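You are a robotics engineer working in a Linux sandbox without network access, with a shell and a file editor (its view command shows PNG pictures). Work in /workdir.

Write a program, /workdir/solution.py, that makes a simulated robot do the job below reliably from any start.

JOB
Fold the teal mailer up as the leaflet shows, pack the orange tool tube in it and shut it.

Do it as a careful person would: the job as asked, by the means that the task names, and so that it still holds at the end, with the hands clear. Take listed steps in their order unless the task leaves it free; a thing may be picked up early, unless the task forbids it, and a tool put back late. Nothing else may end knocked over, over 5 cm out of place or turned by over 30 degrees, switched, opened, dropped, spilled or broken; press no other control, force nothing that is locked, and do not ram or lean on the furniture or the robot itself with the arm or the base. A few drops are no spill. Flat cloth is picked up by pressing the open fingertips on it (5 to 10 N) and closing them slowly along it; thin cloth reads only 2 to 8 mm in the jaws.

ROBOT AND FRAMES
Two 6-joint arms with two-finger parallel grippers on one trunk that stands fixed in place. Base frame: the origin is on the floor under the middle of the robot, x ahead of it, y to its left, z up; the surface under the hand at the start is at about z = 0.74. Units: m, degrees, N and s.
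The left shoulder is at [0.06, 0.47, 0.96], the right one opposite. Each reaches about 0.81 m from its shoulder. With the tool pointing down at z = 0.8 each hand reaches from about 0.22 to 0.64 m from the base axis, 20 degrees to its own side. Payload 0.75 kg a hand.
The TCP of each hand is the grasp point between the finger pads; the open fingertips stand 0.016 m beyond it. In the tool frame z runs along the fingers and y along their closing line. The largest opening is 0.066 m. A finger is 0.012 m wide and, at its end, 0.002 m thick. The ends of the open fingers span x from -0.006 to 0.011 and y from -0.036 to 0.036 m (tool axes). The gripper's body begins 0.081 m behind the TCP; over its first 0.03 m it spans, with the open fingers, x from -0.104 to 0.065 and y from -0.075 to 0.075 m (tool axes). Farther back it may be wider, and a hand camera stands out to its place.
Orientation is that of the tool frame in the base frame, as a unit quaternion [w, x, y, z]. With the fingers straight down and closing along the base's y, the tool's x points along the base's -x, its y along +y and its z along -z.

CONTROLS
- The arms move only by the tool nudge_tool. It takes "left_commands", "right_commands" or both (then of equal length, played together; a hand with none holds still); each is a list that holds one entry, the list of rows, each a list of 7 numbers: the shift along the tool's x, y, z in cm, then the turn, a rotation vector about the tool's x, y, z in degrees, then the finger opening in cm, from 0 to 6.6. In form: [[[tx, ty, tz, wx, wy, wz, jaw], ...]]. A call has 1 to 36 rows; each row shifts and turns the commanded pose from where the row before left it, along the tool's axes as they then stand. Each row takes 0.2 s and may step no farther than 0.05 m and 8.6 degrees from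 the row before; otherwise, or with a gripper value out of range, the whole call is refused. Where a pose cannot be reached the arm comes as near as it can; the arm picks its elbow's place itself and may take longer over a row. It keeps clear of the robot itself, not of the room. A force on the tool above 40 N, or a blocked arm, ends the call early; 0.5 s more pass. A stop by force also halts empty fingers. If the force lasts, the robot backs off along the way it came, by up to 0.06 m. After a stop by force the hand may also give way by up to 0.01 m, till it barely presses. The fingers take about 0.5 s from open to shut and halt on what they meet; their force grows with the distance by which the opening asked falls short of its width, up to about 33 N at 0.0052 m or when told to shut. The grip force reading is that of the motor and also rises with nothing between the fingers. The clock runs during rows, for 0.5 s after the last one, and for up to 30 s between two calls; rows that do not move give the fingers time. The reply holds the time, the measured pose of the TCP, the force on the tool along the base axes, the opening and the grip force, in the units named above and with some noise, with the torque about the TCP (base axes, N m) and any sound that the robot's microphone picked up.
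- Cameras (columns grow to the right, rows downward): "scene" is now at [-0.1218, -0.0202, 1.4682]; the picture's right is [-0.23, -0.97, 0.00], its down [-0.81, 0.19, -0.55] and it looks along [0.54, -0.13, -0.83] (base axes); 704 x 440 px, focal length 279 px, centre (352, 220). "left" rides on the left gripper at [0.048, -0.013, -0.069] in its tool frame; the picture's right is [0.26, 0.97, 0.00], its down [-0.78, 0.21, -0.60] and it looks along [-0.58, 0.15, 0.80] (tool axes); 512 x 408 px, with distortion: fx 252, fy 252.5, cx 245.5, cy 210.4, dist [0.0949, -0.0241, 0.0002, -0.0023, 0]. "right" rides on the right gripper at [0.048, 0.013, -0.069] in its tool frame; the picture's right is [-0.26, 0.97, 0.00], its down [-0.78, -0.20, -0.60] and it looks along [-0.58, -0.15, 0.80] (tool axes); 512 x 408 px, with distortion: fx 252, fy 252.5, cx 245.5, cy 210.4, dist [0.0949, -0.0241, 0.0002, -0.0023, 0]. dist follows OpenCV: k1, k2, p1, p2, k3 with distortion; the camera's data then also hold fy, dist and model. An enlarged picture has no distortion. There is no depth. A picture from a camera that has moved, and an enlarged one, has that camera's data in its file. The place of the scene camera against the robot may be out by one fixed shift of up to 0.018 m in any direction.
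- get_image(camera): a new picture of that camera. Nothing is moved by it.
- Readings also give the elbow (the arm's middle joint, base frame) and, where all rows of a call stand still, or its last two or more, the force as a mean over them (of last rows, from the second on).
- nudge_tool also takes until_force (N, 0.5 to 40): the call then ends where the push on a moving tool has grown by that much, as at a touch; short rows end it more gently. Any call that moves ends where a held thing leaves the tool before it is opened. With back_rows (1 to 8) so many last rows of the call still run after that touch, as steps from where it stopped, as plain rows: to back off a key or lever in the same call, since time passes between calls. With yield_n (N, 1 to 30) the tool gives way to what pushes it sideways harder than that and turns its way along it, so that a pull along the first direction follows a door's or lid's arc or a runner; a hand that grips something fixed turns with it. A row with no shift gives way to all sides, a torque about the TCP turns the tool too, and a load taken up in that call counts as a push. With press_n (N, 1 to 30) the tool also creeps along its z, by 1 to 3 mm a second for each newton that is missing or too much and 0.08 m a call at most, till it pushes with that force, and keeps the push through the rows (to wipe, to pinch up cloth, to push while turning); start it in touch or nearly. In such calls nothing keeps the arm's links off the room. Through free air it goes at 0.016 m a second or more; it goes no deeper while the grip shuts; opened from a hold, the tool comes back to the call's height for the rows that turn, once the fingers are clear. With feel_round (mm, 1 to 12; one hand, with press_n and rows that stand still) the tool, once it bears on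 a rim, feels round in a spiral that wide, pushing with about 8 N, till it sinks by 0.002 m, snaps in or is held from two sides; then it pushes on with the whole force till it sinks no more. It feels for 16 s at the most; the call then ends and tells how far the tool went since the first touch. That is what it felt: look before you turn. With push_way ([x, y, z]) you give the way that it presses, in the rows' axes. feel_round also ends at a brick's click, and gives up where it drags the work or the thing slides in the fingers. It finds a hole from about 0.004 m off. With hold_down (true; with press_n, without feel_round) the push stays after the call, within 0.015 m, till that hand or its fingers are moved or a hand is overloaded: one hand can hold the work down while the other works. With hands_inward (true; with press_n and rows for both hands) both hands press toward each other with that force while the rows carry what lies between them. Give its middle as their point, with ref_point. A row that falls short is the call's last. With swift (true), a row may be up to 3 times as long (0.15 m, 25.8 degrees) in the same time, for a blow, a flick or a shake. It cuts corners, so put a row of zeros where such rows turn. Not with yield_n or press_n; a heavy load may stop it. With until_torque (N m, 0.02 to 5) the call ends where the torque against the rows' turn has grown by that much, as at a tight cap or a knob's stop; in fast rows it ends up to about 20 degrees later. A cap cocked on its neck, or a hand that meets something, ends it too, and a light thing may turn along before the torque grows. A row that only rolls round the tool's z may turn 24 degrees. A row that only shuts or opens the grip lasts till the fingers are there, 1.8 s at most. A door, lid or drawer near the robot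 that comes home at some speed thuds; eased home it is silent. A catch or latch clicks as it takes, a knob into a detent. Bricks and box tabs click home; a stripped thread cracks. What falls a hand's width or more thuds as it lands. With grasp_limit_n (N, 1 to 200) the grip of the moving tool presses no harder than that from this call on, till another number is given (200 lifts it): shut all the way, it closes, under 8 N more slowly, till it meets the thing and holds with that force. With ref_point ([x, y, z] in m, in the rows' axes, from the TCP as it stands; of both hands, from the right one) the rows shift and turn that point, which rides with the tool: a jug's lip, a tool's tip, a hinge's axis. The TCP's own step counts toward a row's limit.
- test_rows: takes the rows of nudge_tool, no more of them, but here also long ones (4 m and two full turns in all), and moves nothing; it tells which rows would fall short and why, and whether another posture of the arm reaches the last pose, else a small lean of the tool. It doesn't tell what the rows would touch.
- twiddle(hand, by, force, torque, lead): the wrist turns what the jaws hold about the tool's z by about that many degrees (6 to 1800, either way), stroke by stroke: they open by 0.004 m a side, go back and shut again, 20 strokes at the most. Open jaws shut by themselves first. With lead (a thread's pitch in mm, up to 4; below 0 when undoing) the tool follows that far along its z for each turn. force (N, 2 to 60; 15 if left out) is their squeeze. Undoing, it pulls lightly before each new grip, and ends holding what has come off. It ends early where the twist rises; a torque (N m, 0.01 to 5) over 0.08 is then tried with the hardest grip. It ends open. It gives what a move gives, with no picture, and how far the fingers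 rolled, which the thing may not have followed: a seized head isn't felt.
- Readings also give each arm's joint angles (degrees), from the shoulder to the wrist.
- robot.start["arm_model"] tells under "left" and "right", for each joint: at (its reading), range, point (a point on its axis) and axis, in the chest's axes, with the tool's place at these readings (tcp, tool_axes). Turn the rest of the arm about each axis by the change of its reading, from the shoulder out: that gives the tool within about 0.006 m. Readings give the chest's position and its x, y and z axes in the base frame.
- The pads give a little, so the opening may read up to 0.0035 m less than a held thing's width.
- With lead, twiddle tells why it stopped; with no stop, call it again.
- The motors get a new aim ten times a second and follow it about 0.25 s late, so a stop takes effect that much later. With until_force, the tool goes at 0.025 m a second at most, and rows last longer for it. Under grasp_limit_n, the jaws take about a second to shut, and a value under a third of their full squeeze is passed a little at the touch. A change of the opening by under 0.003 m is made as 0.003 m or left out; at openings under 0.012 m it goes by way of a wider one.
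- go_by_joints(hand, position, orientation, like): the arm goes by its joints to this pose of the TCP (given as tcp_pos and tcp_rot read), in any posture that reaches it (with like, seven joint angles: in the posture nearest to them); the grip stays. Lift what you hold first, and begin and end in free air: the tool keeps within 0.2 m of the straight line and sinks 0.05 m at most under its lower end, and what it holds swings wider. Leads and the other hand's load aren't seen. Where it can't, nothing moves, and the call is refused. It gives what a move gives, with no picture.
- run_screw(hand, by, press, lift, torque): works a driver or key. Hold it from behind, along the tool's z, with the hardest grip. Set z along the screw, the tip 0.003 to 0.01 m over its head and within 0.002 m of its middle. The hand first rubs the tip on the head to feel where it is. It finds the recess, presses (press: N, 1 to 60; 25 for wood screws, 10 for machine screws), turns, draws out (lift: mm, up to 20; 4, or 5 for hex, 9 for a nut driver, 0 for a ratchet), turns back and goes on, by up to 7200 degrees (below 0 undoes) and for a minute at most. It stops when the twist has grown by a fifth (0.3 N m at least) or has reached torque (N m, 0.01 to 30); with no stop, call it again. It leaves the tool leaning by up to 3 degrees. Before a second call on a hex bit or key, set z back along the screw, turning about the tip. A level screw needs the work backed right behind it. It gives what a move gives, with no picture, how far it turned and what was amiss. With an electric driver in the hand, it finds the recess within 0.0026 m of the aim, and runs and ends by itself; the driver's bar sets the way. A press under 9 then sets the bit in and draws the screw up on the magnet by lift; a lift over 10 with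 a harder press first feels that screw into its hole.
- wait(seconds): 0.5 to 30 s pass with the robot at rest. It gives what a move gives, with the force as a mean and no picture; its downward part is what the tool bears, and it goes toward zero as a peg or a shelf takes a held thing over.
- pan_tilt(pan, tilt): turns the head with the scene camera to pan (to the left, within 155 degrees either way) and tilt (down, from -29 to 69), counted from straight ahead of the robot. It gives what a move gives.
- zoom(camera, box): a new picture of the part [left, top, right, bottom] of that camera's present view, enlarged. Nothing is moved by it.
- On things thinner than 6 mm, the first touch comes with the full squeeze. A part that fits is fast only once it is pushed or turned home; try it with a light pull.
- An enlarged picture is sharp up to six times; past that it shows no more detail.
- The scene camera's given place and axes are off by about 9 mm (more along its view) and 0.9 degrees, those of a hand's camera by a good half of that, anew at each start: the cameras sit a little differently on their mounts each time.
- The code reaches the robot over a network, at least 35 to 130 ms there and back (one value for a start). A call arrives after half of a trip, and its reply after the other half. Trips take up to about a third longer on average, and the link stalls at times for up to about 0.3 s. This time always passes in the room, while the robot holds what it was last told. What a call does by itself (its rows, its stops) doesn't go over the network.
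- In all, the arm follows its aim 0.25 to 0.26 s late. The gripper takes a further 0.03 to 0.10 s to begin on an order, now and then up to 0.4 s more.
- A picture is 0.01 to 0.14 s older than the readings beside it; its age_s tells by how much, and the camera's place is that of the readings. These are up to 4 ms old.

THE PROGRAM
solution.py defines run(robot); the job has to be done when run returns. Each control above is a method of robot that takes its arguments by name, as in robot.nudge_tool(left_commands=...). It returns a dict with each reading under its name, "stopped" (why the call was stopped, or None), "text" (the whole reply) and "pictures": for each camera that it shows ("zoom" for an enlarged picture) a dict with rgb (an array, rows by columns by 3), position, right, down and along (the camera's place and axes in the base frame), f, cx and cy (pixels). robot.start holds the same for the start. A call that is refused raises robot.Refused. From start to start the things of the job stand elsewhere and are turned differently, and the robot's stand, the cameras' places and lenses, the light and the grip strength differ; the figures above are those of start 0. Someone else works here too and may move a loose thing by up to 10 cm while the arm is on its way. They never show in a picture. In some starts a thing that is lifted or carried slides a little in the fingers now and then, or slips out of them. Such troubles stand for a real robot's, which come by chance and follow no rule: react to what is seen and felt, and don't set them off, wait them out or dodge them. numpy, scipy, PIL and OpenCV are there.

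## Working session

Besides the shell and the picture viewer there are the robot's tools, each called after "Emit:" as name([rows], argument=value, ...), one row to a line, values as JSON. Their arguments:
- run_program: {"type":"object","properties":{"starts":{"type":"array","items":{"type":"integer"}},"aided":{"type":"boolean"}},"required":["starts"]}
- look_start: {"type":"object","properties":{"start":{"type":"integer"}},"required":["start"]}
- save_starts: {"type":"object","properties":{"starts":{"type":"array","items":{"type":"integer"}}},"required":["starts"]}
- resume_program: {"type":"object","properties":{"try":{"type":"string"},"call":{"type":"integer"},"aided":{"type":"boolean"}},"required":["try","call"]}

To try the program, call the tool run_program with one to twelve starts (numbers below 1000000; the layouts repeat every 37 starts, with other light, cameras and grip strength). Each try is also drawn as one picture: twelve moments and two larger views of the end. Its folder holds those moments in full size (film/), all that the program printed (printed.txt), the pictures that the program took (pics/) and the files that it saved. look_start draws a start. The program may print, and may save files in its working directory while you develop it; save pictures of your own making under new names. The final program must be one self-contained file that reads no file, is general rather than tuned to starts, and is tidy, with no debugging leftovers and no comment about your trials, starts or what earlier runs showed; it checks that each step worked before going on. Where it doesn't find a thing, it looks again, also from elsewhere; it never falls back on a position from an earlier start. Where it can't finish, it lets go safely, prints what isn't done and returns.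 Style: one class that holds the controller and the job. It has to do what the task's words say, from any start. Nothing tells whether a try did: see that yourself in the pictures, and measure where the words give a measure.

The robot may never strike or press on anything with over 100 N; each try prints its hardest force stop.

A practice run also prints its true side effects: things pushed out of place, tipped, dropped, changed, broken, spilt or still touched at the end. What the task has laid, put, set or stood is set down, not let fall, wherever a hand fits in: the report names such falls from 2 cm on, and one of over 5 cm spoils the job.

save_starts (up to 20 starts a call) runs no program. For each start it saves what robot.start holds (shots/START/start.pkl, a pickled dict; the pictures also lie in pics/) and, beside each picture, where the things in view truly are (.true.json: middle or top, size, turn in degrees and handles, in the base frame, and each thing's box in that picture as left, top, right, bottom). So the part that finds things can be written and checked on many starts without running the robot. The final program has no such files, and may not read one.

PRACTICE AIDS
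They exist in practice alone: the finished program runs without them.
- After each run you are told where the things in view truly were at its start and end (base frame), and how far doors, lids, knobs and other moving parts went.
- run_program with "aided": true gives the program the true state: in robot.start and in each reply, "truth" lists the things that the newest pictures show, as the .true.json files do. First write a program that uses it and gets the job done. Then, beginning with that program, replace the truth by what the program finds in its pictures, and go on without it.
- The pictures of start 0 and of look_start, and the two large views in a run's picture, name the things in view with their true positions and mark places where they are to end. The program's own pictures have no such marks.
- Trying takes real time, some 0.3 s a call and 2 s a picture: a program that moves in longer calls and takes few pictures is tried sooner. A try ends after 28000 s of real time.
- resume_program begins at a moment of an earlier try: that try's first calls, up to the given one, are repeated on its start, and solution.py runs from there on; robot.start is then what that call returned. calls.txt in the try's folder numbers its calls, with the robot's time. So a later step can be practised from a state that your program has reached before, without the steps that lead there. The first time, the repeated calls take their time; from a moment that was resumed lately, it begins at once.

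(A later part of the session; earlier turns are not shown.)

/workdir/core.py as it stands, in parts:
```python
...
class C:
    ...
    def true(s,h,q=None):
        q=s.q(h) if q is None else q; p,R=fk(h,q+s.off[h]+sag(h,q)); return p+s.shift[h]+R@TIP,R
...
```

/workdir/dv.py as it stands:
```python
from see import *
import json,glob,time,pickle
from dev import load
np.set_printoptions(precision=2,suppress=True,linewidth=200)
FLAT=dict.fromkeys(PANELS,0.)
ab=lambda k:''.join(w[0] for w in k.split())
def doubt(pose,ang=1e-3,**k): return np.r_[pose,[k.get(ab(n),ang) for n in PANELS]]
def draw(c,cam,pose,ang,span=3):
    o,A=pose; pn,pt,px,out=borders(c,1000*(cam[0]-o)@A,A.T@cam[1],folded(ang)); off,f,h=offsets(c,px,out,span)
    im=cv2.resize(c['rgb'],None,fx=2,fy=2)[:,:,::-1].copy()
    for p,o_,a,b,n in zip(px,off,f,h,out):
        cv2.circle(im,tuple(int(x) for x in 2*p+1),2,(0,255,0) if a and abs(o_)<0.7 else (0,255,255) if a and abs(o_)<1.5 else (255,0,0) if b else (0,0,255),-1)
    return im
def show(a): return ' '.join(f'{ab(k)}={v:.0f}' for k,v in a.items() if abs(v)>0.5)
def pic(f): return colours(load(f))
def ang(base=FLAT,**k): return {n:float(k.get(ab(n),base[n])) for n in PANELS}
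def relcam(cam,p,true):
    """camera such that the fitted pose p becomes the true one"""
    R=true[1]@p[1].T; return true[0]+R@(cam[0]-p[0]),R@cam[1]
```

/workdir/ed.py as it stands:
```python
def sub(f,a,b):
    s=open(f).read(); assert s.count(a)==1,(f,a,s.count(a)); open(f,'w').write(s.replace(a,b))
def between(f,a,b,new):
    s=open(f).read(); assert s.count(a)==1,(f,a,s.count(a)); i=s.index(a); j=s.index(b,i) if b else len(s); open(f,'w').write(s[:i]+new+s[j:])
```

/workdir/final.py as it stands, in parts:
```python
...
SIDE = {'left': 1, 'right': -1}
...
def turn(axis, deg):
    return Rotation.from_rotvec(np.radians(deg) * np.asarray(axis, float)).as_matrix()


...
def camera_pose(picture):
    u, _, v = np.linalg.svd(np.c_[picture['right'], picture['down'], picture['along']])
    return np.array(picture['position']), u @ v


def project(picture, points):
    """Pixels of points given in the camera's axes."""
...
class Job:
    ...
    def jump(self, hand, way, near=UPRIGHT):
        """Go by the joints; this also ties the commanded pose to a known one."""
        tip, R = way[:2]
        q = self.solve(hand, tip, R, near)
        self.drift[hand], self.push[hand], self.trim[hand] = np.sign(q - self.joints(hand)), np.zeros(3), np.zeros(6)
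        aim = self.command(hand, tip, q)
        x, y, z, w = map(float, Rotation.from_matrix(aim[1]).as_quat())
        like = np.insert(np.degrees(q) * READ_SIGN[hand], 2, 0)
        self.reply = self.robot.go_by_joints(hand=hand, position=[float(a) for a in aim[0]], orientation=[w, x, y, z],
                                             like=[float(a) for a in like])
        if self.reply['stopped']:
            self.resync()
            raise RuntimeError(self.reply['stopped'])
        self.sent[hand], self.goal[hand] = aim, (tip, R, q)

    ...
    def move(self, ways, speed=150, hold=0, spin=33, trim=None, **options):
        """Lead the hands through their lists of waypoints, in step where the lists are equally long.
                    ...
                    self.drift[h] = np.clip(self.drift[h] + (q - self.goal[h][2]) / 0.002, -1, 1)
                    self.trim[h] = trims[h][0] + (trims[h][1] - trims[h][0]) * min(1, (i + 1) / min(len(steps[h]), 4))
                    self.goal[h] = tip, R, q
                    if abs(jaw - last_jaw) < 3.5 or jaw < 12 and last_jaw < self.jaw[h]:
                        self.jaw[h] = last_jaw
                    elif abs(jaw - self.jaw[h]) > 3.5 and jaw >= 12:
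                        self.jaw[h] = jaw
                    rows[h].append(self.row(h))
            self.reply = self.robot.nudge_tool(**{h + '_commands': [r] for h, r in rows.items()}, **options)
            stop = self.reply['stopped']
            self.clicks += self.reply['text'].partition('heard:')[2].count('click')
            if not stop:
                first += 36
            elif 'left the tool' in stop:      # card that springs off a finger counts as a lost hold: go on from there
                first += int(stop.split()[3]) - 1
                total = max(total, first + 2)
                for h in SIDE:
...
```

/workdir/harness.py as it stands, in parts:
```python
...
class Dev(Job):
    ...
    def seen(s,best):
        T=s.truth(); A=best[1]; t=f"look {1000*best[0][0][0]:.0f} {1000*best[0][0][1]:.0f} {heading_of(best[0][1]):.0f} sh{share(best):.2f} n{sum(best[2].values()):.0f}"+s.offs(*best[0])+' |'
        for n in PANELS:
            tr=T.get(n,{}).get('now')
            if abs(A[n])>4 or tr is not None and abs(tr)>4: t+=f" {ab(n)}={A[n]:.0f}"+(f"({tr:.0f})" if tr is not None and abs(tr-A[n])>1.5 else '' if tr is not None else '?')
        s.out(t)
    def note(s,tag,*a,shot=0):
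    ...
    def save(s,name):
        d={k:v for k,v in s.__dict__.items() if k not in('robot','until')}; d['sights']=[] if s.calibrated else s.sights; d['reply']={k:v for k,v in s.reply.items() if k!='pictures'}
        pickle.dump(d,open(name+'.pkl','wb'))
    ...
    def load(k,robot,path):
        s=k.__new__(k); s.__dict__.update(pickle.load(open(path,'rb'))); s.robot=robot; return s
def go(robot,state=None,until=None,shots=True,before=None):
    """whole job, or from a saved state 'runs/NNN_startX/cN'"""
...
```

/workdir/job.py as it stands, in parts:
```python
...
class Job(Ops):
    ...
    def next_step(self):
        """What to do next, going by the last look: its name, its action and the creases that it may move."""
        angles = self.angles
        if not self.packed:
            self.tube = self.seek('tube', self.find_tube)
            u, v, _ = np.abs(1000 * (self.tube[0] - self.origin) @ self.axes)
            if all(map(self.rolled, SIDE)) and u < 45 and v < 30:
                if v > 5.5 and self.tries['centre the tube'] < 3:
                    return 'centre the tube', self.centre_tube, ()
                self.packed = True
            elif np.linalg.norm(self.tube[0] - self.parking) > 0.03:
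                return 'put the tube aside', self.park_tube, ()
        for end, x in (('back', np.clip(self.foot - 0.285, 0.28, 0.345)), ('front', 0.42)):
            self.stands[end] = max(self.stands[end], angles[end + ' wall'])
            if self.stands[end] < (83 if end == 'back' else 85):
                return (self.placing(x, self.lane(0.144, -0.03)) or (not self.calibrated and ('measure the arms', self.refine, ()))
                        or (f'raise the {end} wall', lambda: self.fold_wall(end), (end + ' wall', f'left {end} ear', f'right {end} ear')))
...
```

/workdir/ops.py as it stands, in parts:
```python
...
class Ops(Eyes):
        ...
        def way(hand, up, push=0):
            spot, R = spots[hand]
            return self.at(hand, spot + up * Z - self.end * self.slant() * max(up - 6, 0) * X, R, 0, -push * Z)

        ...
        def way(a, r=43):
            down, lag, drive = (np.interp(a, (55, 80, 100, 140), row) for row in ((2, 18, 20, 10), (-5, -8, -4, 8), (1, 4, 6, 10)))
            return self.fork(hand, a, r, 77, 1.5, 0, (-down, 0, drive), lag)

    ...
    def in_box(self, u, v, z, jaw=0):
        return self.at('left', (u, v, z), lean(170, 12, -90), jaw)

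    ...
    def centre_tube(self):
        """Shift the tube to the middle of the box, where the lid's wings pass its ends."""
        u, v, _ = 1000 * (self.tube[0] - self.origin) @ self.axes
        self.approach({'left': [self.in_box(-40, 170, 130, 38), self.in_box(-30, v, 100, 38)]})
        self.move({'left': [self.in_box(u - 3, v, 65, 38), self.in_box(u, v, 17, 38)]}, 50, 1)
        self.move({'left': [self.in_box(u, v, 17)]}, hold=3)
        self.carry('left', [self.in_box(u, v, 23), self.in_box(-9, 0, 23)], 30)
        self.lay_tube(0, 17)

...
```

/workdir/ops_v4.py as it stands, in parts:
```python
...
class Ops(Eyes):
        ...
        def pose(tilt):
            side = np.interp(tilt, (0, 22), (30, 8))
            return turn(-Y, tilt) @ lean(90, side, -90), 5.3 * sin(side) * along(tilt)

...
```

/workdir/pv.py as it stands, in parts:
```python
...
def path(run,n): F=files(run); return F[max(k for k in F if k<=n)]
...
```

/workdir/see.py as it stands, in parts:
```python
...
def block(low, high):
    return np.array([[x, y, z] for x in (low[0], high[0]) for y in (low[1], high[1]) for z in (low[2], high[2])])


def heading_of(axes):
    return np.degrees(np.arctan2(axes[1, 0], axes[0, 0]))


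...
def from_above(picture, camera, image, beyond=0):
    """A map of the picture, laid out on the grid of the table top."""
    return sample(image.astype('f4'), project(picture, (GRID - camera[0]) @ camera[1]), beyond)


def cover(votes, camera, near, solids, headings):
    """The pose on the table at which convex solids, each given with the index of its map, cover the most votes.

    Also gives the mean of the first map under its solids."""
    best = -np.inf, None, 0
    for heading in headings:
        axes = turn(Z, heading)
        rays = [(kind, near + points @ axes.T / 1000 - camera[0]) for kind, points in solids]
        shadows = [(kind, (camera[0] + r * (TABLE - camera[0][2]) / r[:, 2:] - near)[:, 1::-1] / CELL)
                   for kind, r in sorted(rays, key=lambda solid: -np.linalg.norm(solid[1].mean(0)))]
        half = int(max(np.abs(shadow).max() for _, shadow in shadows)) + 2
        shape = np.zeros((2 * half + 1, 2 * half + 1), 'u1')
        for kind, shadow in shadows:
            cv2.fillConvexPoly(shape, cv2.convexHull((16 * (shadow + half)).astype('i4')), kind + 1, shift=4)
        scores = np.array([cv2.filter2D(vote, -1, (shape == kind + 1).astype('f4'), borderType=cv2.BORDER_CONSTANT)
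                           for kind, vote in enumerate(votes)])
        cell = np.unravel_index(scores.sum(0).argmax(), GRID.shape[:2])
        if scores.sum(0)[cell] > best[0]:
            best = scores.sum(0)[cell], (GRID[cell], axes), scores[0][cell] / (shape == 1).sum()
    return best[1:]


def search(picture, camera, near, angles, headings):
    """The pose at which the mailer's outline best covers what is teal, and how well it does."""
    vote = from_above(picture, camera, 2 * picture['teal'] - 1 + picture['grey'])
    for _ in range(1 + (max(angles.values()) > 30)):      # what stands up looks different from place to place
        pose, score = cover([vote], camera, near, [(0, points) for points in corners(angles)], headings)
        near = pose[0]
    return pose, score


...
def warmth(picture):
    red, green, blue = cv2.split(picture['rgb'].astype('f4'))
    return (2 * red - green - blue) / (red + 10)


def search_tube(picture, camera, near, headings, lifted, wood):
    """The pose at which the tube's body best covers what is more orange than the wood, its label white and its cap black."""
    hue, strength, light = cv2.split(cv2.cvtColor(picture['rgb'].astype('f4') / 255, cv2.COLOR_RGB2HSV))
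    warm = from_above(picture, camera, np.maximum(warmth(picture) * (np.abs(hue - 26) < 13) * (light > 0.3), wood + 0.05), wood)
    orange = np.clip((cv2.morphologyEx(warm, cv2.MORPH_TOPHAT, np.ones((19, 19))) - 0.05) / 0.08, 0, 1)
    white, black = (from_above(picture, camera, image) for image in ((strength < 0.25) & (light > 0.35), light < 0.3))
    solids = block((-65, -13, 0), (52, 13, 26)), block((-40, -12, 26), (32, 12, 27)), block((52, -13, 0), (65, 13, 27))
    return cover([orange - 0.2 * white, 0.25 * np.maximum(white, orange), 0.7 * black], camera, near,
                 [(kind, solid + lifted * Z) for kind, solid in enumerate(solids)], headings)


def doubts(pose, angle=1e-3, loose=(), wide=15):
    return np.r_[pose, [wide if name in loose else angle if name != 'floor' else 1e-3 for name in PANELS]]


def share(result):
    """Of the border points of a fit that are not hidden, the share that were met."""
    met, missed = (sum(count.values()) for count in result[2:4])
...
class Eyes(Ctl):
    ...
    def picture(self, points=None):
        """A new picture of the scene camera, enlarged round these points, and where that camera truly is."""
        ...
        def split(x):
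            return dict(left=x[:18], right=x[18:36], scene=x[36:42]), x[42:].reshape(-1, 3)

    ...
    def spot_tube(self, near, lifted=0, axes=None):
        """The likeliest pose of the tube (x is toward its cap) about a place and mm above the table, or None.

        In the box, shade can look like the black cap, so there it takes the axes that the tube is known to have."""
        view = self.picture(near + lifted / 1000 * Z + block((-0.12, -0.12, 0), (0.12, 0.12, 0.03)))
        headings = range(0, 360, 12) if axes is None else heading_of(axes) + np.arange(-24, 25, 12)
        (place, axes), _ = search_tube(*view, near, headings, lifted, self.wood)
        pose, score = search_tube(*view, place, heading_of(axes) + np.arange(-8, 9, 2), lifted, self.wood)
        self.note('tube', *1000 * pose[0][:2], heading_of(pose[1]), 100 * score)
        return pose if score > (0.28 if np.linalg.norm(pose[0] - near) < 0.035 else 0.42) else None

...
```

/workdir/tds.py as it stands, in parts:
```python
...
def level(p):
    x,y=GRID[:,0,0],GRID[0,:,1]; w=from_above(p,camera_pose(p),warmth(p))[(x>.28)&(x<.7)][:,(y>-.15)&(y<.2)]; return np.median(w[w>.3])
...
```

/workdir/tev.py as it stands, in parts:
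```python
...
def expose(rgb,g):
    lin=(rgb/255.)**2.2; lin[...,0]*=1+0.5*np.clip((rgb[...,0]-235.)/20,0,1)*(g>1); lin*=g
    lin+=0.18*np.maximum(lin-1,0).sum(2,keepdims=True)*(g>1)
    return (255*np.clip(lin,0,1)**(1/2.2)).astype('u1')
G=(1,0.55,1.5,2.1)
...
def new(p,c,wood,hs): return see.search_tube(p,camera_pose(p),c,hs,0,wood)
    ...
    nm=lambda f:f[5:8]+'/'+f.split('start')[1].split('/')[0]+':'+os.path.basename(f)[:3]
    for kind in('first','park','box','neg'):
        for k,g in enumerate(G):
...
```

View /workdir/m.png

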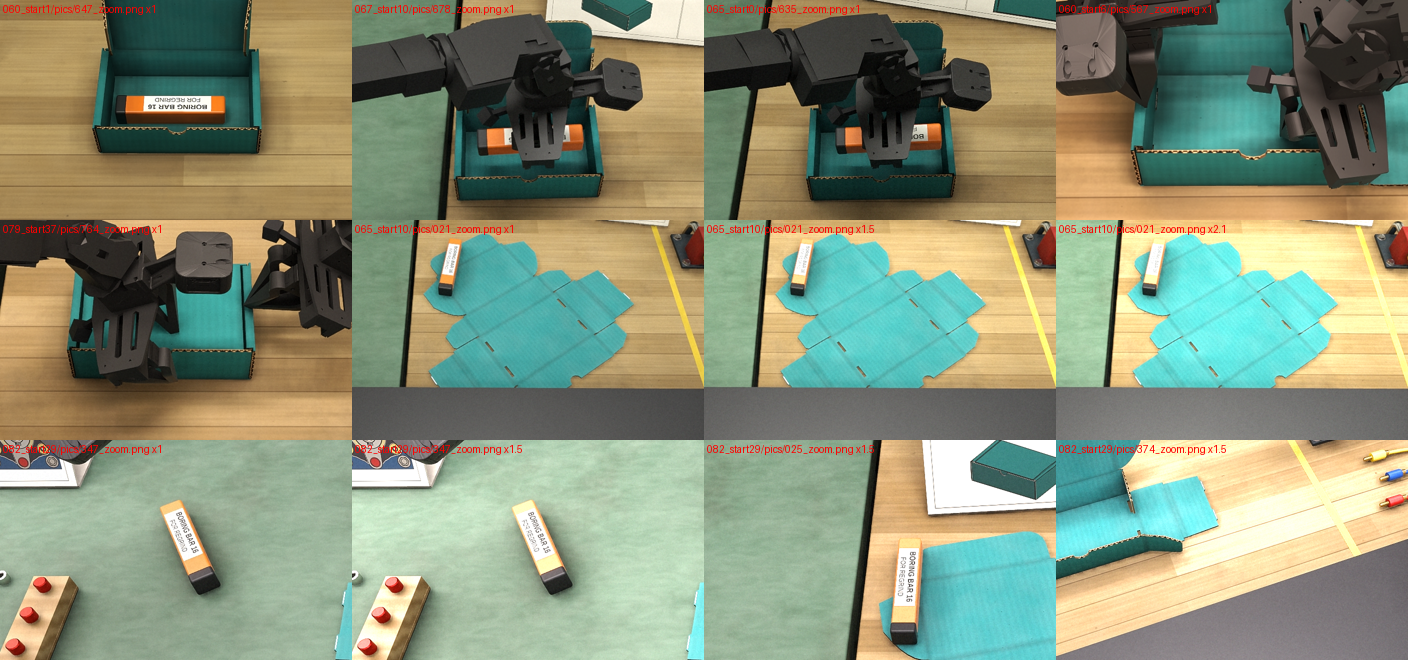

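```bash
cd /workdir && python3 - <<'E'
from ed import *
sub('see.py',"""    Also gives the mean of the first map under its solids.\"\"\"""","""    Also gives the mean of each map under its solids.\"\"\"""")
sub('see.py',"""        scores = np.array([cv2.filter2D(vote, -1, (shape == kind + 1).astype('f4'), borderType=cv2.BORDER_CONSTANT)
                           for kind, vote in enumerate(votes)])
""","""        masks = np.array([shape == kind + 1 for kind in range(len(votes))], 'f4')
        scores = np.array([cv2.filter2D(vote, -1, mask, borderType=cv2.BORDER_CONSTANT) for vote, mask in zip(votes, masks)])
""")
sub('see.py',"scores[0][cell] / (shape == 1).sum()","scores[:, cell[0], cell[1]] / masks.sum((1, 2))")
sub('see.py',"        pose, score = cover([vote]","        pose, (score,) = cover([vote]")
between('see.py',"def search_tube(","def doubts(",'''def search_tube(picture, camera, near, headings, lifted, wood):
    """The pose at which the tube's body best covers what is more orange than the wood, its label white and its cap black.

    Also gives how well it does. Glare bleaches the body, so a pale one counts too if label and cap are both there."""
    hue, strength, light = cv2.split(cv2.cvtColor(picture['rgb'].astype('f4') / 255, cv2.COLOR_RGB2HSV))
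    warm = from_above(picture, camera, np.maximum(warmth(picture) * (np.abs(hue - 26) < 13) * (light > 0.3), wood + 0.05), wood)
    orange = np.clip((cv2.morphologyEx(warm, cv2.MORPH_TOPHAT, np.ones((19, 19))) - 0.05) / 0.08, 0, 1)
    pale, white, black = (from_above(picture, camera, image) for image in (
        (np.abs(hue - 30) < 17) & (strength > 0.2) & (light > 0.93), (strength < 0.16) & (light > 0.5),
        (strength * light < 0.08) & (light < 0.4)))
    votes = np.maximum(orange, 0.3 * pale) - 0.2 * white, 0.45 * np.maximum(white, 0.55 * orange), 0.7 * black
    solids = block((-65, -13, 0), (52, 13, 26)), block((-40, -12, 26), (32, 12, 27)), block((52, -13, 0), (65, 13, 27))
    pose, (body, label, cap) = cover(votes, camera, near, [(kind, solid + lifted * Z) for kind, solid in enumerate(solids)], headings)
    return pose, body + min(label, cap, 2 * body)


''')
E
OMP_NUM_THREADS=1 python3 - <<'E'
from tds import *
D=pickle.load(open('tds2.pkl','rb')); R=pickle.load(open('tev_old.pkl','rb')); seen=set(); keep=[]
for i,(k,f,w) in enumerate(D):
    run=f.split('/')[1]; key=(k,run.split('start')[1]); n=int(os.path.basename(f).split('_')[0])
    if k=='box' and run[:2]!='08': continue
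    if k=='neg' and n>600: D[i]=('held',f,w) if R[i][0][2]>.2 else D[i]
    if 'start29' in f or key not in seen or D[i][0]=='held' or (k=='neg' and R[i][0][2]>.1): keep.append(i); seen.add(key)
D=[D[i] for i in keep]; R=[R[i] for i in keep]
pickle.dump(D,open('tds2.pkl','wb')); pickle.dump(R,open('tev_old.pkl','wb')); from collections import Counter; print(Counter(d[0] for d in D))
E
sed -i "s/for kind in('first','park','box','neg')/for kind in('first','park','box','held','neg')/; s/Pool(6)/Pool(2)/" tev.py; time OMP_NUM_THREADS=1 python3 tev.py new
```

```text
Counter({'neg': 61, 'park': 54, 'first': 44, 'box': 11, 'held': 3})
first 1 med 1.08 063/13:021=0.74 078/50:021=0.74 060/6:021=0.76 069/49:021=0.89 | >7mm:0 >15mm:0 flip:0 of 44
first 0.55 med 1.07 078/50:021=0.74 060/6:021=0.81 069/49:021=0.91 079/41:023=0.92 | >7mm:2 >15mm:1 flip:2 of 44
first 1.5 med 0.85 060/6:021=0.54 082/31:022=0.57 065/10:021=0.57 078/53:021=0.60 | >7mm:1 >15mm:1 flip:1 of 44
first 2.1 med 0.66 065/10:021=0.17 082/31:022=0.31 082/29:025=0.35 079/45:021=0.42 | >7mm:5 >15mm:5 flip:4 of 44
park 1 med 1.00 082/29:368=0.56 082/29:347=0.57 082/29:357=0.57 082/29:349=0.65 | >7mm:2 >15mm:1 flip:2 of 54
park 0.55 med 0.97 082/29:347=0.48 082/29:357=0.51 082/29:368=0.53 082/29:349=0.60 | >7mm:8 >15mm:3 flip:8 of 54
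park 1.5 med 0.90 082/29:357=-0.10 082/29:359=-0.07 082/29:296=-0.01 082/29:322=0.02 | >7mm:0 >15mm:0 flip:0 of 54
park 2.1 med 0.72 082/29:368=-0.40 082/29:357=-0.39 082/29:347=-0.37 082/29:322=-0.31 | >7mm:7 >15mm:5 flip:1 of 54
box 1 med 0.88 081/21:547=0.78 081/20:546=0.82 082/24:574=0.84 081/23:628=0.85 | >7mm:2 >15mm:2 flip:2 of 11
box 0.55 med 0.72 081/21:547=0.65 081/23:628=0.68 081/20:546=0.69 082/26:550=0.70 | >7mm:2 >15mm:2 flip:2 of 11
box 1.5 med 0.93 081/23:628=0.82 081/21:547=0.84 082/31:547=0.86 082/25:543=0.90 | >7mm:2 >15mm:2 flip:2 of 11
box 2.1 med 0.88 082/31:547=0.78 082/25:543=0.81 082/27:551=0.87 081/23:628=0.88 | >7mm:2 >15mm:2 flip:2 of 11
held 1 med 0.46 065/0:635=0.39 067/10:678=0.46 060/1:647=0.72 | >7mm:2 >15mm:2 flip:2 of 3
held 0.55 med 0.45 065/0:635=0.39 067/10:678=0.45 060/1:647=0.58 | >7mm:2 >15mm:2 flip:2 of 3
held 1.5 med 0.41 065/0:635=0.41 067/10:678=0.41 060/1:647=0.84 | >7mm:2 >15mm:2 flip:2 of 3
held 2.1 med 0.43 067/10:678=0.29 065/0:635=0.43 060/1:647=0.87 | >7mm:2 >15mm:2 flip:1 of 3
neg 1 med -0.03 082/29:362=0.41 060/6:567=0.23 069/43:178=0.16 082/29:374=0.15 
neg 0.55 med -0.04 082/29:362=0.35 082/29:358=0.19 060/6:567=0.14 082/29:374=0.06 
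neg 1.5 med 0.02 065/16:065=0.30 082/29:371=0.29 082/29:351=0.29 082/29:372=0.29 
neg 2.1 med 0.02 060/6:567=0.34 065/16:065=0.30 060/9:812=0.29 082/24:153=0.28 
real	2m40.429s
user	5m12.083s
sys	0m2.963s
```

```bash
cd /workdir && cat > tvw.py <<'E'
from tev import *
from PIL import Image,ImageDraw
D=pickle.load(open('tds2.pkl','rb')); R=pickle.load(open('tev_new.pkl','rb')); ref=pickle.load(open('tev_old.pkl','rb'))
def show(L):
    M=Image.new('RGB',(1408,220*((len(L)+3)//4)))
    for n,(i,k) in enumerate(L):
        p=load(D[i][1]); cam=camera_pose(p); im=Image.fromarray(expose(p['rgb'],G[k])); d=ImageDraw.Draw(im)
        for r,c in((ref[i][0],'blue'),(R[i][k],'red')):
            a=turn(Z,r[1])[:,0]; px=project(p,(np.array([r[0]-.065*a,r[0]+.065*a])+.026*Z-cam[0])@cam[1]); d.line([*px.ravel()],fill=c,width=3); d.ellipse([*(px[1]-7),*(px[1]+7)],fill=c)
        im=im.resize((352,220)); ImageDraw.Draw(im).text((3,3),f'{D[i][1][5:]} x{G[k]} {R[i][k][2]:.2f}',fill='red'); M.paste(im,(352*(n%4),220*(n//4)))
    M.save('m.png')
bad=lambda i,k:np.linalg.norm(R[i][k][0]-ref[i][0][0])>.007 or abs((R[i][k][1]-ref[i][0][1]+180)%360-180)>30
if __name__=='__main__':
    L=[(i,k) for k in(0,2) for i,d in enumerate(D) if (d[0]!='neg' and bad(i,k) and (k==0 or not bad(i,0))) or (d[0]=='neg' and R[i][k][2]>.33)]
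    L+=[(i,1) for i,d in enumerate(D) if d[0] in('park','first') and bad(i,1) and not bad(i,0)][:4]
    L+=[(i,2) for i,d in enumerate(D) if d[0]=='park' and R[i][2][2]<.3][:2]
    show(L[:16])
E
OMP_NUM_THREADS=1 python3 tvw.py; OMP_NUM_THREADS=1 python3 - <<'E'
from tev import *
for g in (1,1.5):
    rgb=expose(load('runs/082_start29/pics/347_zoom.png')['rgb'],g); hsv=cv2.cvtColor(rgb.astype('f4')/255,cv2.COLOR_RGB2HSV)
    for x,y in ((345,135),(395,255),(370,200),(410,275),(500,200)): print(rgb[y,x],hsv[y,x].round(2),end=' ')
    print()
E
```

```text
[252 203 130] [35.9   0.48  0.99] [255 196 122] [33.38  0.52  1.  ] [255 255 255] [0. 0. 1.] [45 42 45] [300.     0.07   0.18] [143 169 145] [124.62   0.15   0.66] 
[255 255 191] [60.    0.25  1.  ] [255 255 189] [60.    0.26  1.  ] [255 255 255] [0. 0. 1.] [55 51 54] [315.     0.07   0.22] [171 203 174] [125.62   0.16   0.8 ] 
```

View /workdir/m.png

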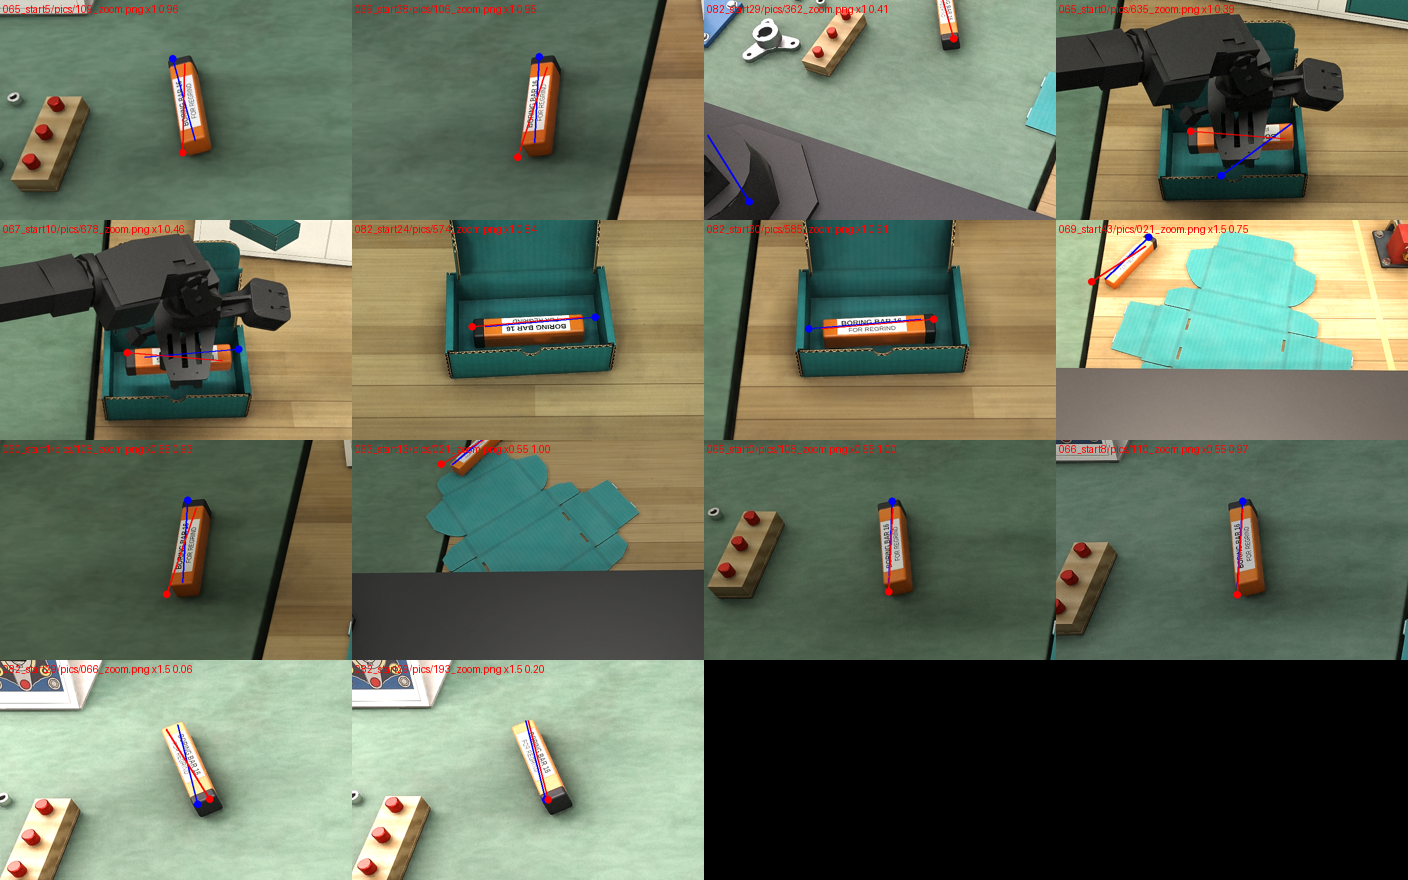

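```bash
cd /workdir && python3 - <<'E'
from ed import *
sub('see.py',"""        (np.abs(hue - 30) < 17) & (strength > 0.2) & (light > 0.93), (strength < 0.16) & (light > 0.5),
        (strength * light < 0.08) & (light < 0.4)))""","""        (np.abs(hue - 39) < 26) & (strength > 0.17) & (light > 0.93), (strength < 0.14) & (light > 0.5),
        (strength * light < 0.045) & (light < 0.4)))""")
E
time OMP_NUM_THREADS=1 python3 tev.py new; OMP_NUM_THREADS=1 python3 tvw.py
```

```text
first 1 med 1.06 060/6:021=0.66 069/43:021=0.70 078/50:021=0.74 063/13:021=0.74 | >7mm:0 >15mm:0 flip:0 of 44
first 0.55 med 1.05 060/6:021=0.57 069/43:021=0.65 078/50:021=0.72 063/13:021=0.73 | >7mm:0 >15mm:0 flip:0 of 44
first 1.5 med 0.82 065/10:021=0.55 063/4:024=0.56 079/45:021=0.56 065/16:021=0.58 | >7mm:0 >15mm:0 flip:0 of 44
first 2.1 med 0.69 060/2:021=0.38 060/6:021=0.40 081/23:025=0.41 082/31:022=0.41 | >7mm:5 >15mm:5 flip:2 of 44
park 1 med 1.00 082/29:347=0.55 082/29:368=0.57 082/29:357=0.58 082/29:349=0.64 | >7mm:0 >15mm:0 flip:0 of 54
park 0.55 med 0.96 082/29:347=0.49 082/29:357=0.51 082/29:368=0.54 082/29:296=0.60 | >7mm:1 >15mm:0 flip:1 of 54
park 1.5 med 0.87 082/29:357=0.40 082/29:347=0.42 082/29:359=0.43 082/29:296=0.44 | >7mm:0 >15mm:0 flip:0 of 54
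park 2.1 med 0.71 082/29:357=-0.13 082/29:368=-0.05 082/29:296=0.04 082/29:347=0.11 | >7mm:6 >15mm:6 flip:2 of 54
box 1 med 0.87 081/21:547=0.78 081/20:546=0.81 082/24:574=0.84 082/26:550=0.85 | >7mm:2 >15mm:2 flip:2 of 11
box 0.55 med 0.72 081/21:547=0.65 081/23:628=0.68 081/20:546=0.68 082/26:550=0.70 | >7mm:2 >15mm:2 flip:2 of 11
box 1.5 med 0.90 082/26:550=0.61 082/27:551=0.81 081/23:628=0.82 081/21:547=0.84 | >7mm:3 >15mm:2 flip:3 of 11
box 2.1 med 0.91 082/26:550=0.62 082/27:551=0.67 082/25:543=0.72 082/31:547=0.75 | >7mm:3 >15mm:2 flip:3 of 11
held 1 med 0.45 065/0:635=0.39 067/10:678=0.45 060/1:647=0.73 | >7mm:2 >15mm:2 flip:2 of 3
held 0.55 med 0.45 065/0:635=0.27 067/10:678=0.45 060/1:647=0.60 | >7mm:2 >15mm:2 flip:1 of 3
held 1.5 med 0.41 065/0:635=0.41 067/10:678=0.41 060/1:647=0.84 | >7mm:2 >15mm:2 flip:2 of 3
held 2.1 med 0.41 065/0:635=0.40 067/10:678=0.41 060/1:647=0.89 | >7mm:2 >15mm:2 flip:2 of 3
neg 1 med -0.00 082/29:362=0.41 082/29:373=0.30 082/29:109=0.28 060/6:567=0.22 
neg 0.55 med -0.00 082/29:362=0.35 082/29:358=0.21 060/6:567=0.10 082/29:374=0.06 
neg 1.5 med 0.11 063/4:183=0.30 068/18:276=0.30 065/16:065=0.30 082/29:371=0.30 
neg 2.1 med 0.15 078/50:493=0.45 060/6:567=0.34 082/26:151=0.31 069/43:178=0.31 
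real	2m48.322s
user	5m27.915s
sys	0m2.893s
```

View /workdir/m.png

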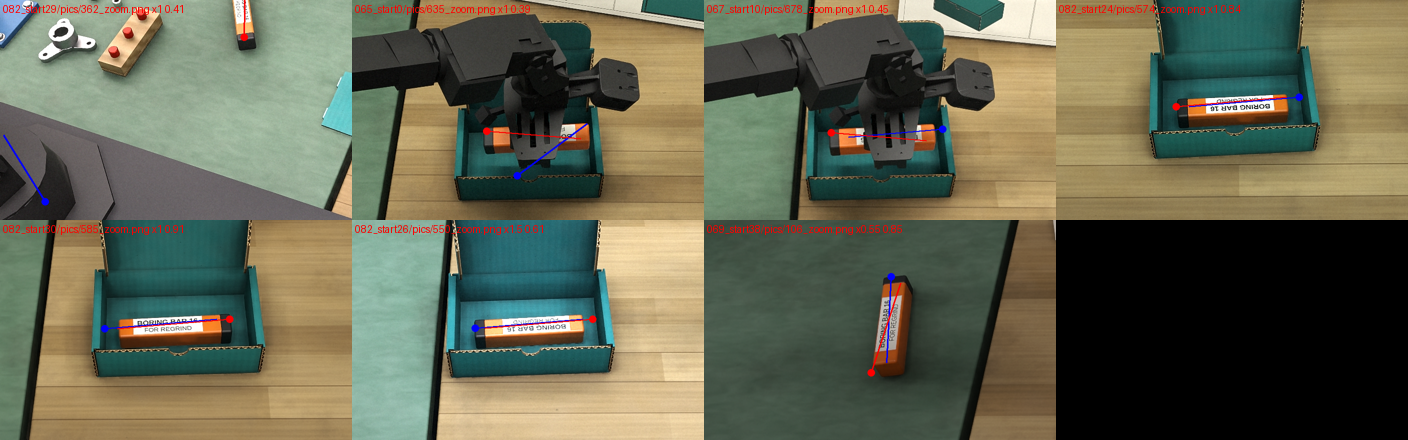

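```bash
cd /workdir && python3 - <<'E'
from ed import *
sub('see.py',"score > (0.28 if np.linalg.norm(pose[0] - near) < 0.035 else 0.42)","score > (0.33 if np.linalg.norm(pose[0] - near) < 0.035 else 0.47)")
E
cat > twide.py <<'E'
from tds import *
from multiprocessing import Pool
def one(st):
    p=pic(f'shots/{st}/pics/000_scene.png'); wood=level(p); T=json.load(open(glob.glob(f'shots/{st}/pics/*scene*.true.json')[0])); T=T if isinstance(T,list) else T['things']; t=[x for x in T if 'tube' in x['name']]
    if not t: return st,-1,0,0,0,None
    t=t[0]; c=camera_pose(p); r=search_tube(p,c,np.array([.5,.12,.74]),range(0,360,12),0,wood)
    px=project(p,(np.array(t['centre'])-c[0])@c[1]).astype(int); p['rgb']=p['rgb'].copy(); p['rgb'][max(px[1]-30,0):px[1]+30,px[0]-30:px[0]+30]=(60,120,90)
    n=search_tube(p,c,np.array([.5,.12,.74]),range(0,360,12),0,wood)
    return st,round(1000*np.linalg.norm(r[0][0][:2]-t['centre'][:2])),round((heading_of(r[0][1])-t['yaw']+180)%360-180),round(float(r[1]),2),round(float(n[1]),2),n[0][0][:2].round(2)
if __name__=='__main__':
    with Pool(2) as P: R=P.map(one,sorted(map(int,os.listdir('shots'))))
    print('off',[r[:4] for r in R if r[1]>35 or r[1]<0 or abs(r[2])>20]); print('low',[r[:4] for r in sorted(R,key=lambda r:r[3])[:8]]); print('neg',[(r[0],*r[4:]) for r in sorted(R,key=lambda r:-r[4])[:8]])
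E
OMP_NUM_THREADS=1 python3 twide.py
```

```text
off [(2, 8, -177, 0.7), (4, 15, 178, 0.47), (9, 36, -4, 0.9), (74, 46, 0, 0.84), (76, 28, 171, 0.58), (78, 26, 178, 0.65), (89, 5, -180, 0.54), (94, 17, 177, 0.88), (97, 3, -178, 0.57), (99, 19, 179, 0.85), (100, 8, 177, 0.58), (115, 195, 10, -0.1), (121, 10, 177, 0.38), (126, 44, -180, 0.68), (131, 36, 177, 0.74), (134, 26, -178, 0.62), (136, 13, 179, 0.85), (137, 79, 177, 0.67)]
low [(115, 195, 10, -0.1), (121, 10, 177, 0.38), (4, 15, 178, 0.47), (10, 21, -3, 0.53), (89, 5, -180, 0.54), (97, 3, -178, 0.57), (76, 28, 171, 0.58), (100, 8, 177, 0.58)]
neg [(18, 0.42, array([ 0.4 , -0.48])), (89, 0.39, array([ 0.38, -0.48])), (2, 0.38, array([ 0.28, -0.47])), (7, 0.38, array([ 0.36, -0.44])), (0, 0.37, array([ 0.38, -0.48])), (85, 0.36, array([ 0.53, -0.45])), (12, 0.35, array([ 0.39, -0.49])), (120, 0.35, array([ 0.51, -0.39]))]
```

```bash
cd /workdir; for s in 28 30; do sed -n 18,48p runs/082_start$s/calls.txt | tr '\n' ';' | sed 's/ s / /g; s/nudge_tool/n/g; s/go_by_joints/g/g'; echo; ls runs/082_start$s/pics | grep zoom.png | head -14 | tr '\n' ' '; echo; done; python3 - <<'E'
from PIL import Image,ImageDraw
import glob,os
M=Image.new('RGB',(1500,376*1+188*2))
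M=Image.new('RGB',(1500,4*188))
for j,s in enumerate((28,30)):
    f=sorted(glob.glob(f'/workdir/runs/082_start{s}/pics/*_zoom.png'))[3:13]
    for i,p in enumerate(f):
        im=Image.open(p).convert('RGB').resize((300,188)); ImageDraw.Draw(im).text((3,3),f'{s} '+os.path.basename(p),fill='red'); M.paste(im,(300*(i%5),188*(2*j+i//5)))
M.save('/workdir/m.png')
E
```

```text
18 26.2 n;19 26.2 zoom;20 27.6 zoom;21 27.8 zoom;22 31.1 g;23 35.1 n;24 35.2 zoom;25 37.6 n;26 39.9 n;27 41.1 n;28 42.5 n;29 46.5 n;30 48.2 n;31 49.2 n;32 51.4 n;33 53.2 n;34 53.3 zoom;35 53.5 zoom;36 54.2 zoom;37 54.9 zoom;38 59.1 g;39 62.8 g;40 66.2 n;41 66.3 zoom;42 67.8 n;43 69.2 n;44 70.2 n;45 74.8 n;46 74.9 zoom;47 76.4 n;48 76.5 zoom;
006_zoom.png 022_zoom.png 023_zoom.png 025_zoom.png 029_zoom.png 042_zoom.png 043_zoom.png 044_zoom.png 045_zoom.png 051_zoom.png 057_zoom.png 059_zoom.png 064_zoom.png 065_zoom.png 
18 25.7 n;19 25.8 zoom;20 27.3 zoom;21 27.5 zoom;22 28.1 zoom;23 31.3 g;24 34.7 n;25 34.7 zoom;26 37.1 n;27 39.6 n;28 40.7 n;29 41.7 n;30 43.8 n;31 46.8 n;32 48.9 n;33 50.5 n;34 50.5 zoom;35 50.7 zoom;36 52.3 g;37 55.5 n;38 55.5 zoom;39 57.9 n;40 60.0 n;41 61.2 n;42 62.1 n;43 65.7 n;44 66.6 n;45 67.8 n;46 70.8 n;47 73.0 n;48 73.0 zoom;
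006_zoom.png 022_zoom.png 023_zoom.png 024_zoom.png 025_zoom.png 029_zoom.png 041_zoom.png 042_zoom.png 046_zoom.png 059_zoom.png 060_zoom.png 066_zoom.png 072_zoom.png 074_zoom.png 
```

View /workdir/m.png

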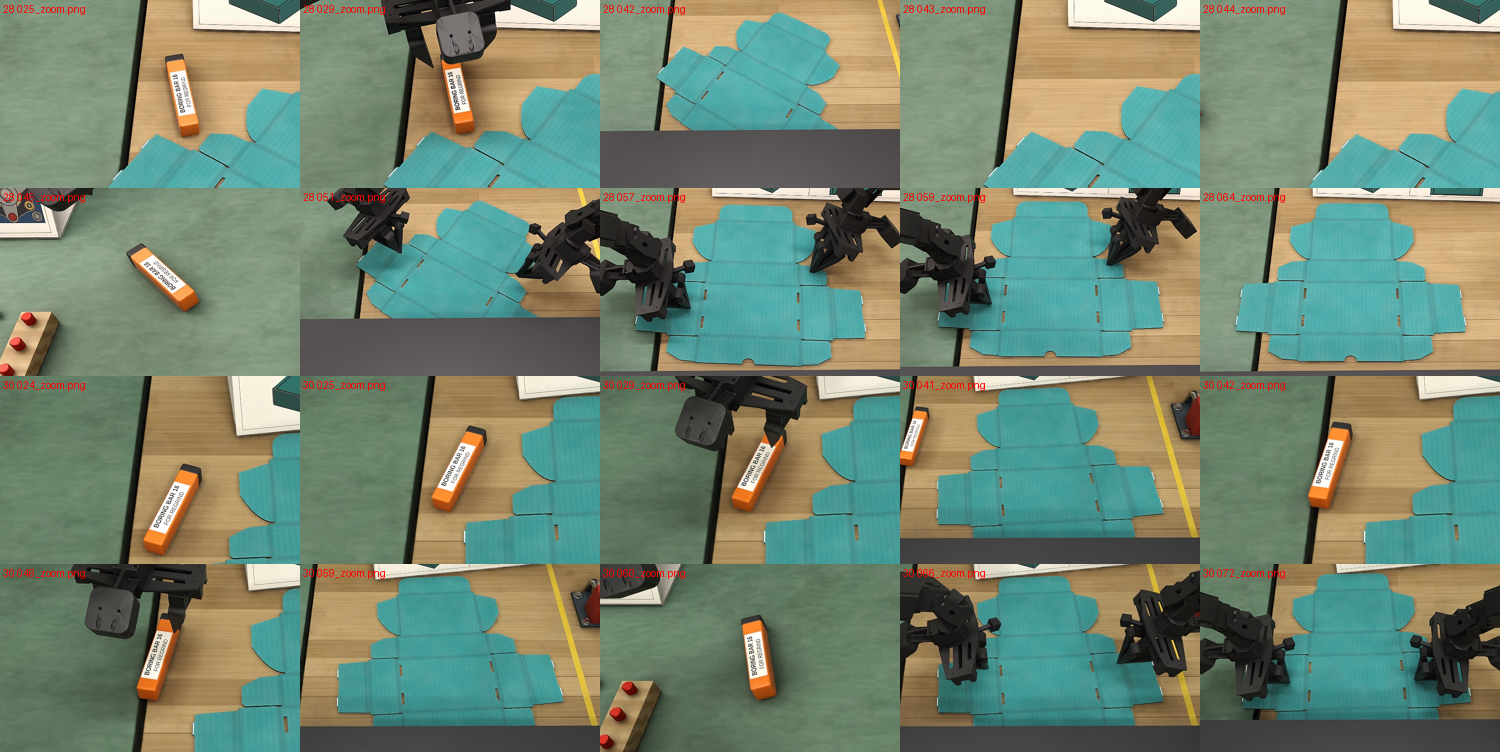

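```bash
cd /workdir && grep -h "While trying" runs/0[678]*/printed.txt | sed 's/ \(left\|right\|back\|front\)//g; s/[0-9.-]\+//g' | cut -c1-110 | sort | uniq -c | sort -rn | head -20; grep -l "tube is not in the jaws" runs/0[678]*/printed.txt; grep -n "STEP" runs/079_start37/log.txt | tail -5; grep -n "STEP" runs/079_start45/log.txt | tail -4;  ls runs/079_start45/*.pkl | tr '\n' ' '
```

```text
     45 While trying to slide the mailer: the hand finds no hold on the mailer
     15 While trying to slide the mailer: the hand cannot reach [   ]
      6 While trying to slide the mailer: stopped in row  (right hand): the force on the tool passed its limit at  N (
      6 While trying to raise the wall: the mailer is not to be seen
      5 While trying to put the tube aside: the tube has been moved
      5 While trying to put the tube aside: the hand cannot reach [  ]
      5 While trying to fold the side: the flap did not come up
      4 While trying to raise the wall: the ear did not come up
      4 While trying to fold the side: the mailer has been moved
      3 While trying to slide the mailer: the mailer is not to be seen
      3 While trying to shut the lid: the lid is stuck
      3 While trying to raise the wall: the wall is not in the jaws
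      3 While trying to pack the tube: the tube may have been moved
      3 While trying to fold the side: the mailer is not to be seen
      2 While trying to shut the lid: sabotage
      2 While trying to raise the wall: the mailer has been moved
      2 While trying to raise the wall: stopped in row  (right hand): the force on the tool passed its limit at  N (th
      2 While trying to put the tube aside: the tube is not in the jaws
      2 While trying to pack the tube: the tube has been moved
      1 While trying to slide the mailer: the hand cannot reach [  ]
runs/065_start16/printed.txt
runs/082_start28/printed.txt
runs/082_start30/printed.txt
199:#524 846s STEP fold the right side 
222:#581 932s STEP fold the left wing 
235:#608 979s STEP fold the right wing 
248:#635 1026s STEP pack the tube 
257:#656 1061s STEP shut the lid 
211:#539 833s STEP fold the left wing 
224:#566 879s STEP fold the right wing 
237:#593 925s STEP pack the tube 
246:#614 959s STEP shut the lid 
runs/079_start45/c132.pkl runs/079_start45/c165.pkl runs/079_start45/c181.pkl runs/079_start45/c19.pkl runs/079_start45/c223.pkl runs/079_start45/c244.pkl runs/079_start45/c260.pkl runs/079_start45/c288.pkl runs/079_start45/c307.pkl runs/079_start45/c335.pkl runs/079_start45/c35.pkl runs/079_start45/c363.pkl runs/079_start45/c391.pkl runs/079_start45/c410.pkl runs/079_start45/c426.pkl runs/079_start45/c482.pkl runs/079_start45/c51.pkl runs/079_start45/c538.pkl runs/079_start45/c565.pkl runs/079_start45/c592.pkl runs/079_start45/c613.pkl runs/079_start45/c669.pkl runs/079_start45/c88.pkl 
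```

```bash
cd /workdir && python3 - <<'E'
from ed import *
sub('job.py',"""            u, v, _ = np.abs(1000 * (self.tube[0] - self.origin) @ self.axes)
            if all(map(self.rolled, SIDE)) and u < 45 and v < 30:
                if v > 5.5 and self.tries['centre the tube'] < 3:
""","""            u, v, _ = 1000 * (self.tube[0] - self.origin) @ self.axes
            if all(map(self.rolled, SIDE)) and abs(u) < 60 and abs(v) < 90:
                front = u - 14 - 65 * abs(self.tube[1][:, 0] @ self.axes[:, 0])
                if (abs(v) > 5.5 or front < -47) and self.tries['centre the tube'] < 3:
""")
sub('ops.py',"where the lid's wings pass its ends.","where the lid's wings and its tuck flap pass it.")
E
cat > solution.py <<'E'
import sys; sys.path.insert(0,'/workdir')
from harness import *
DROPS=[190,130,60]
def carry(s,hand,way,speed=100):
    if len(way)==4 and way[-1][0][2]>0.82 and DROPS:
        Job.carry(s,hand,way[:3]+[s.in_box(-31,DROPS.pop(0),90)],speed); tip,R,_=s.goal[hand]
        s.move({hand:[(tip,R,36,0*Z)]},hold=3); s.move({hand:[(tip,R,0,0*Z)]},hold=2); s.move({hand:[way[-1]]}); s.note('dropped',shot=1)
    else: Job.carry(s,hand,way,speed)
Dev.carry=carry
def run(robot):
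    go(robot,'runs/079_start45/c592',until=lambda s,n:n=='shut the lid')
E
```

```text
(no output)
```

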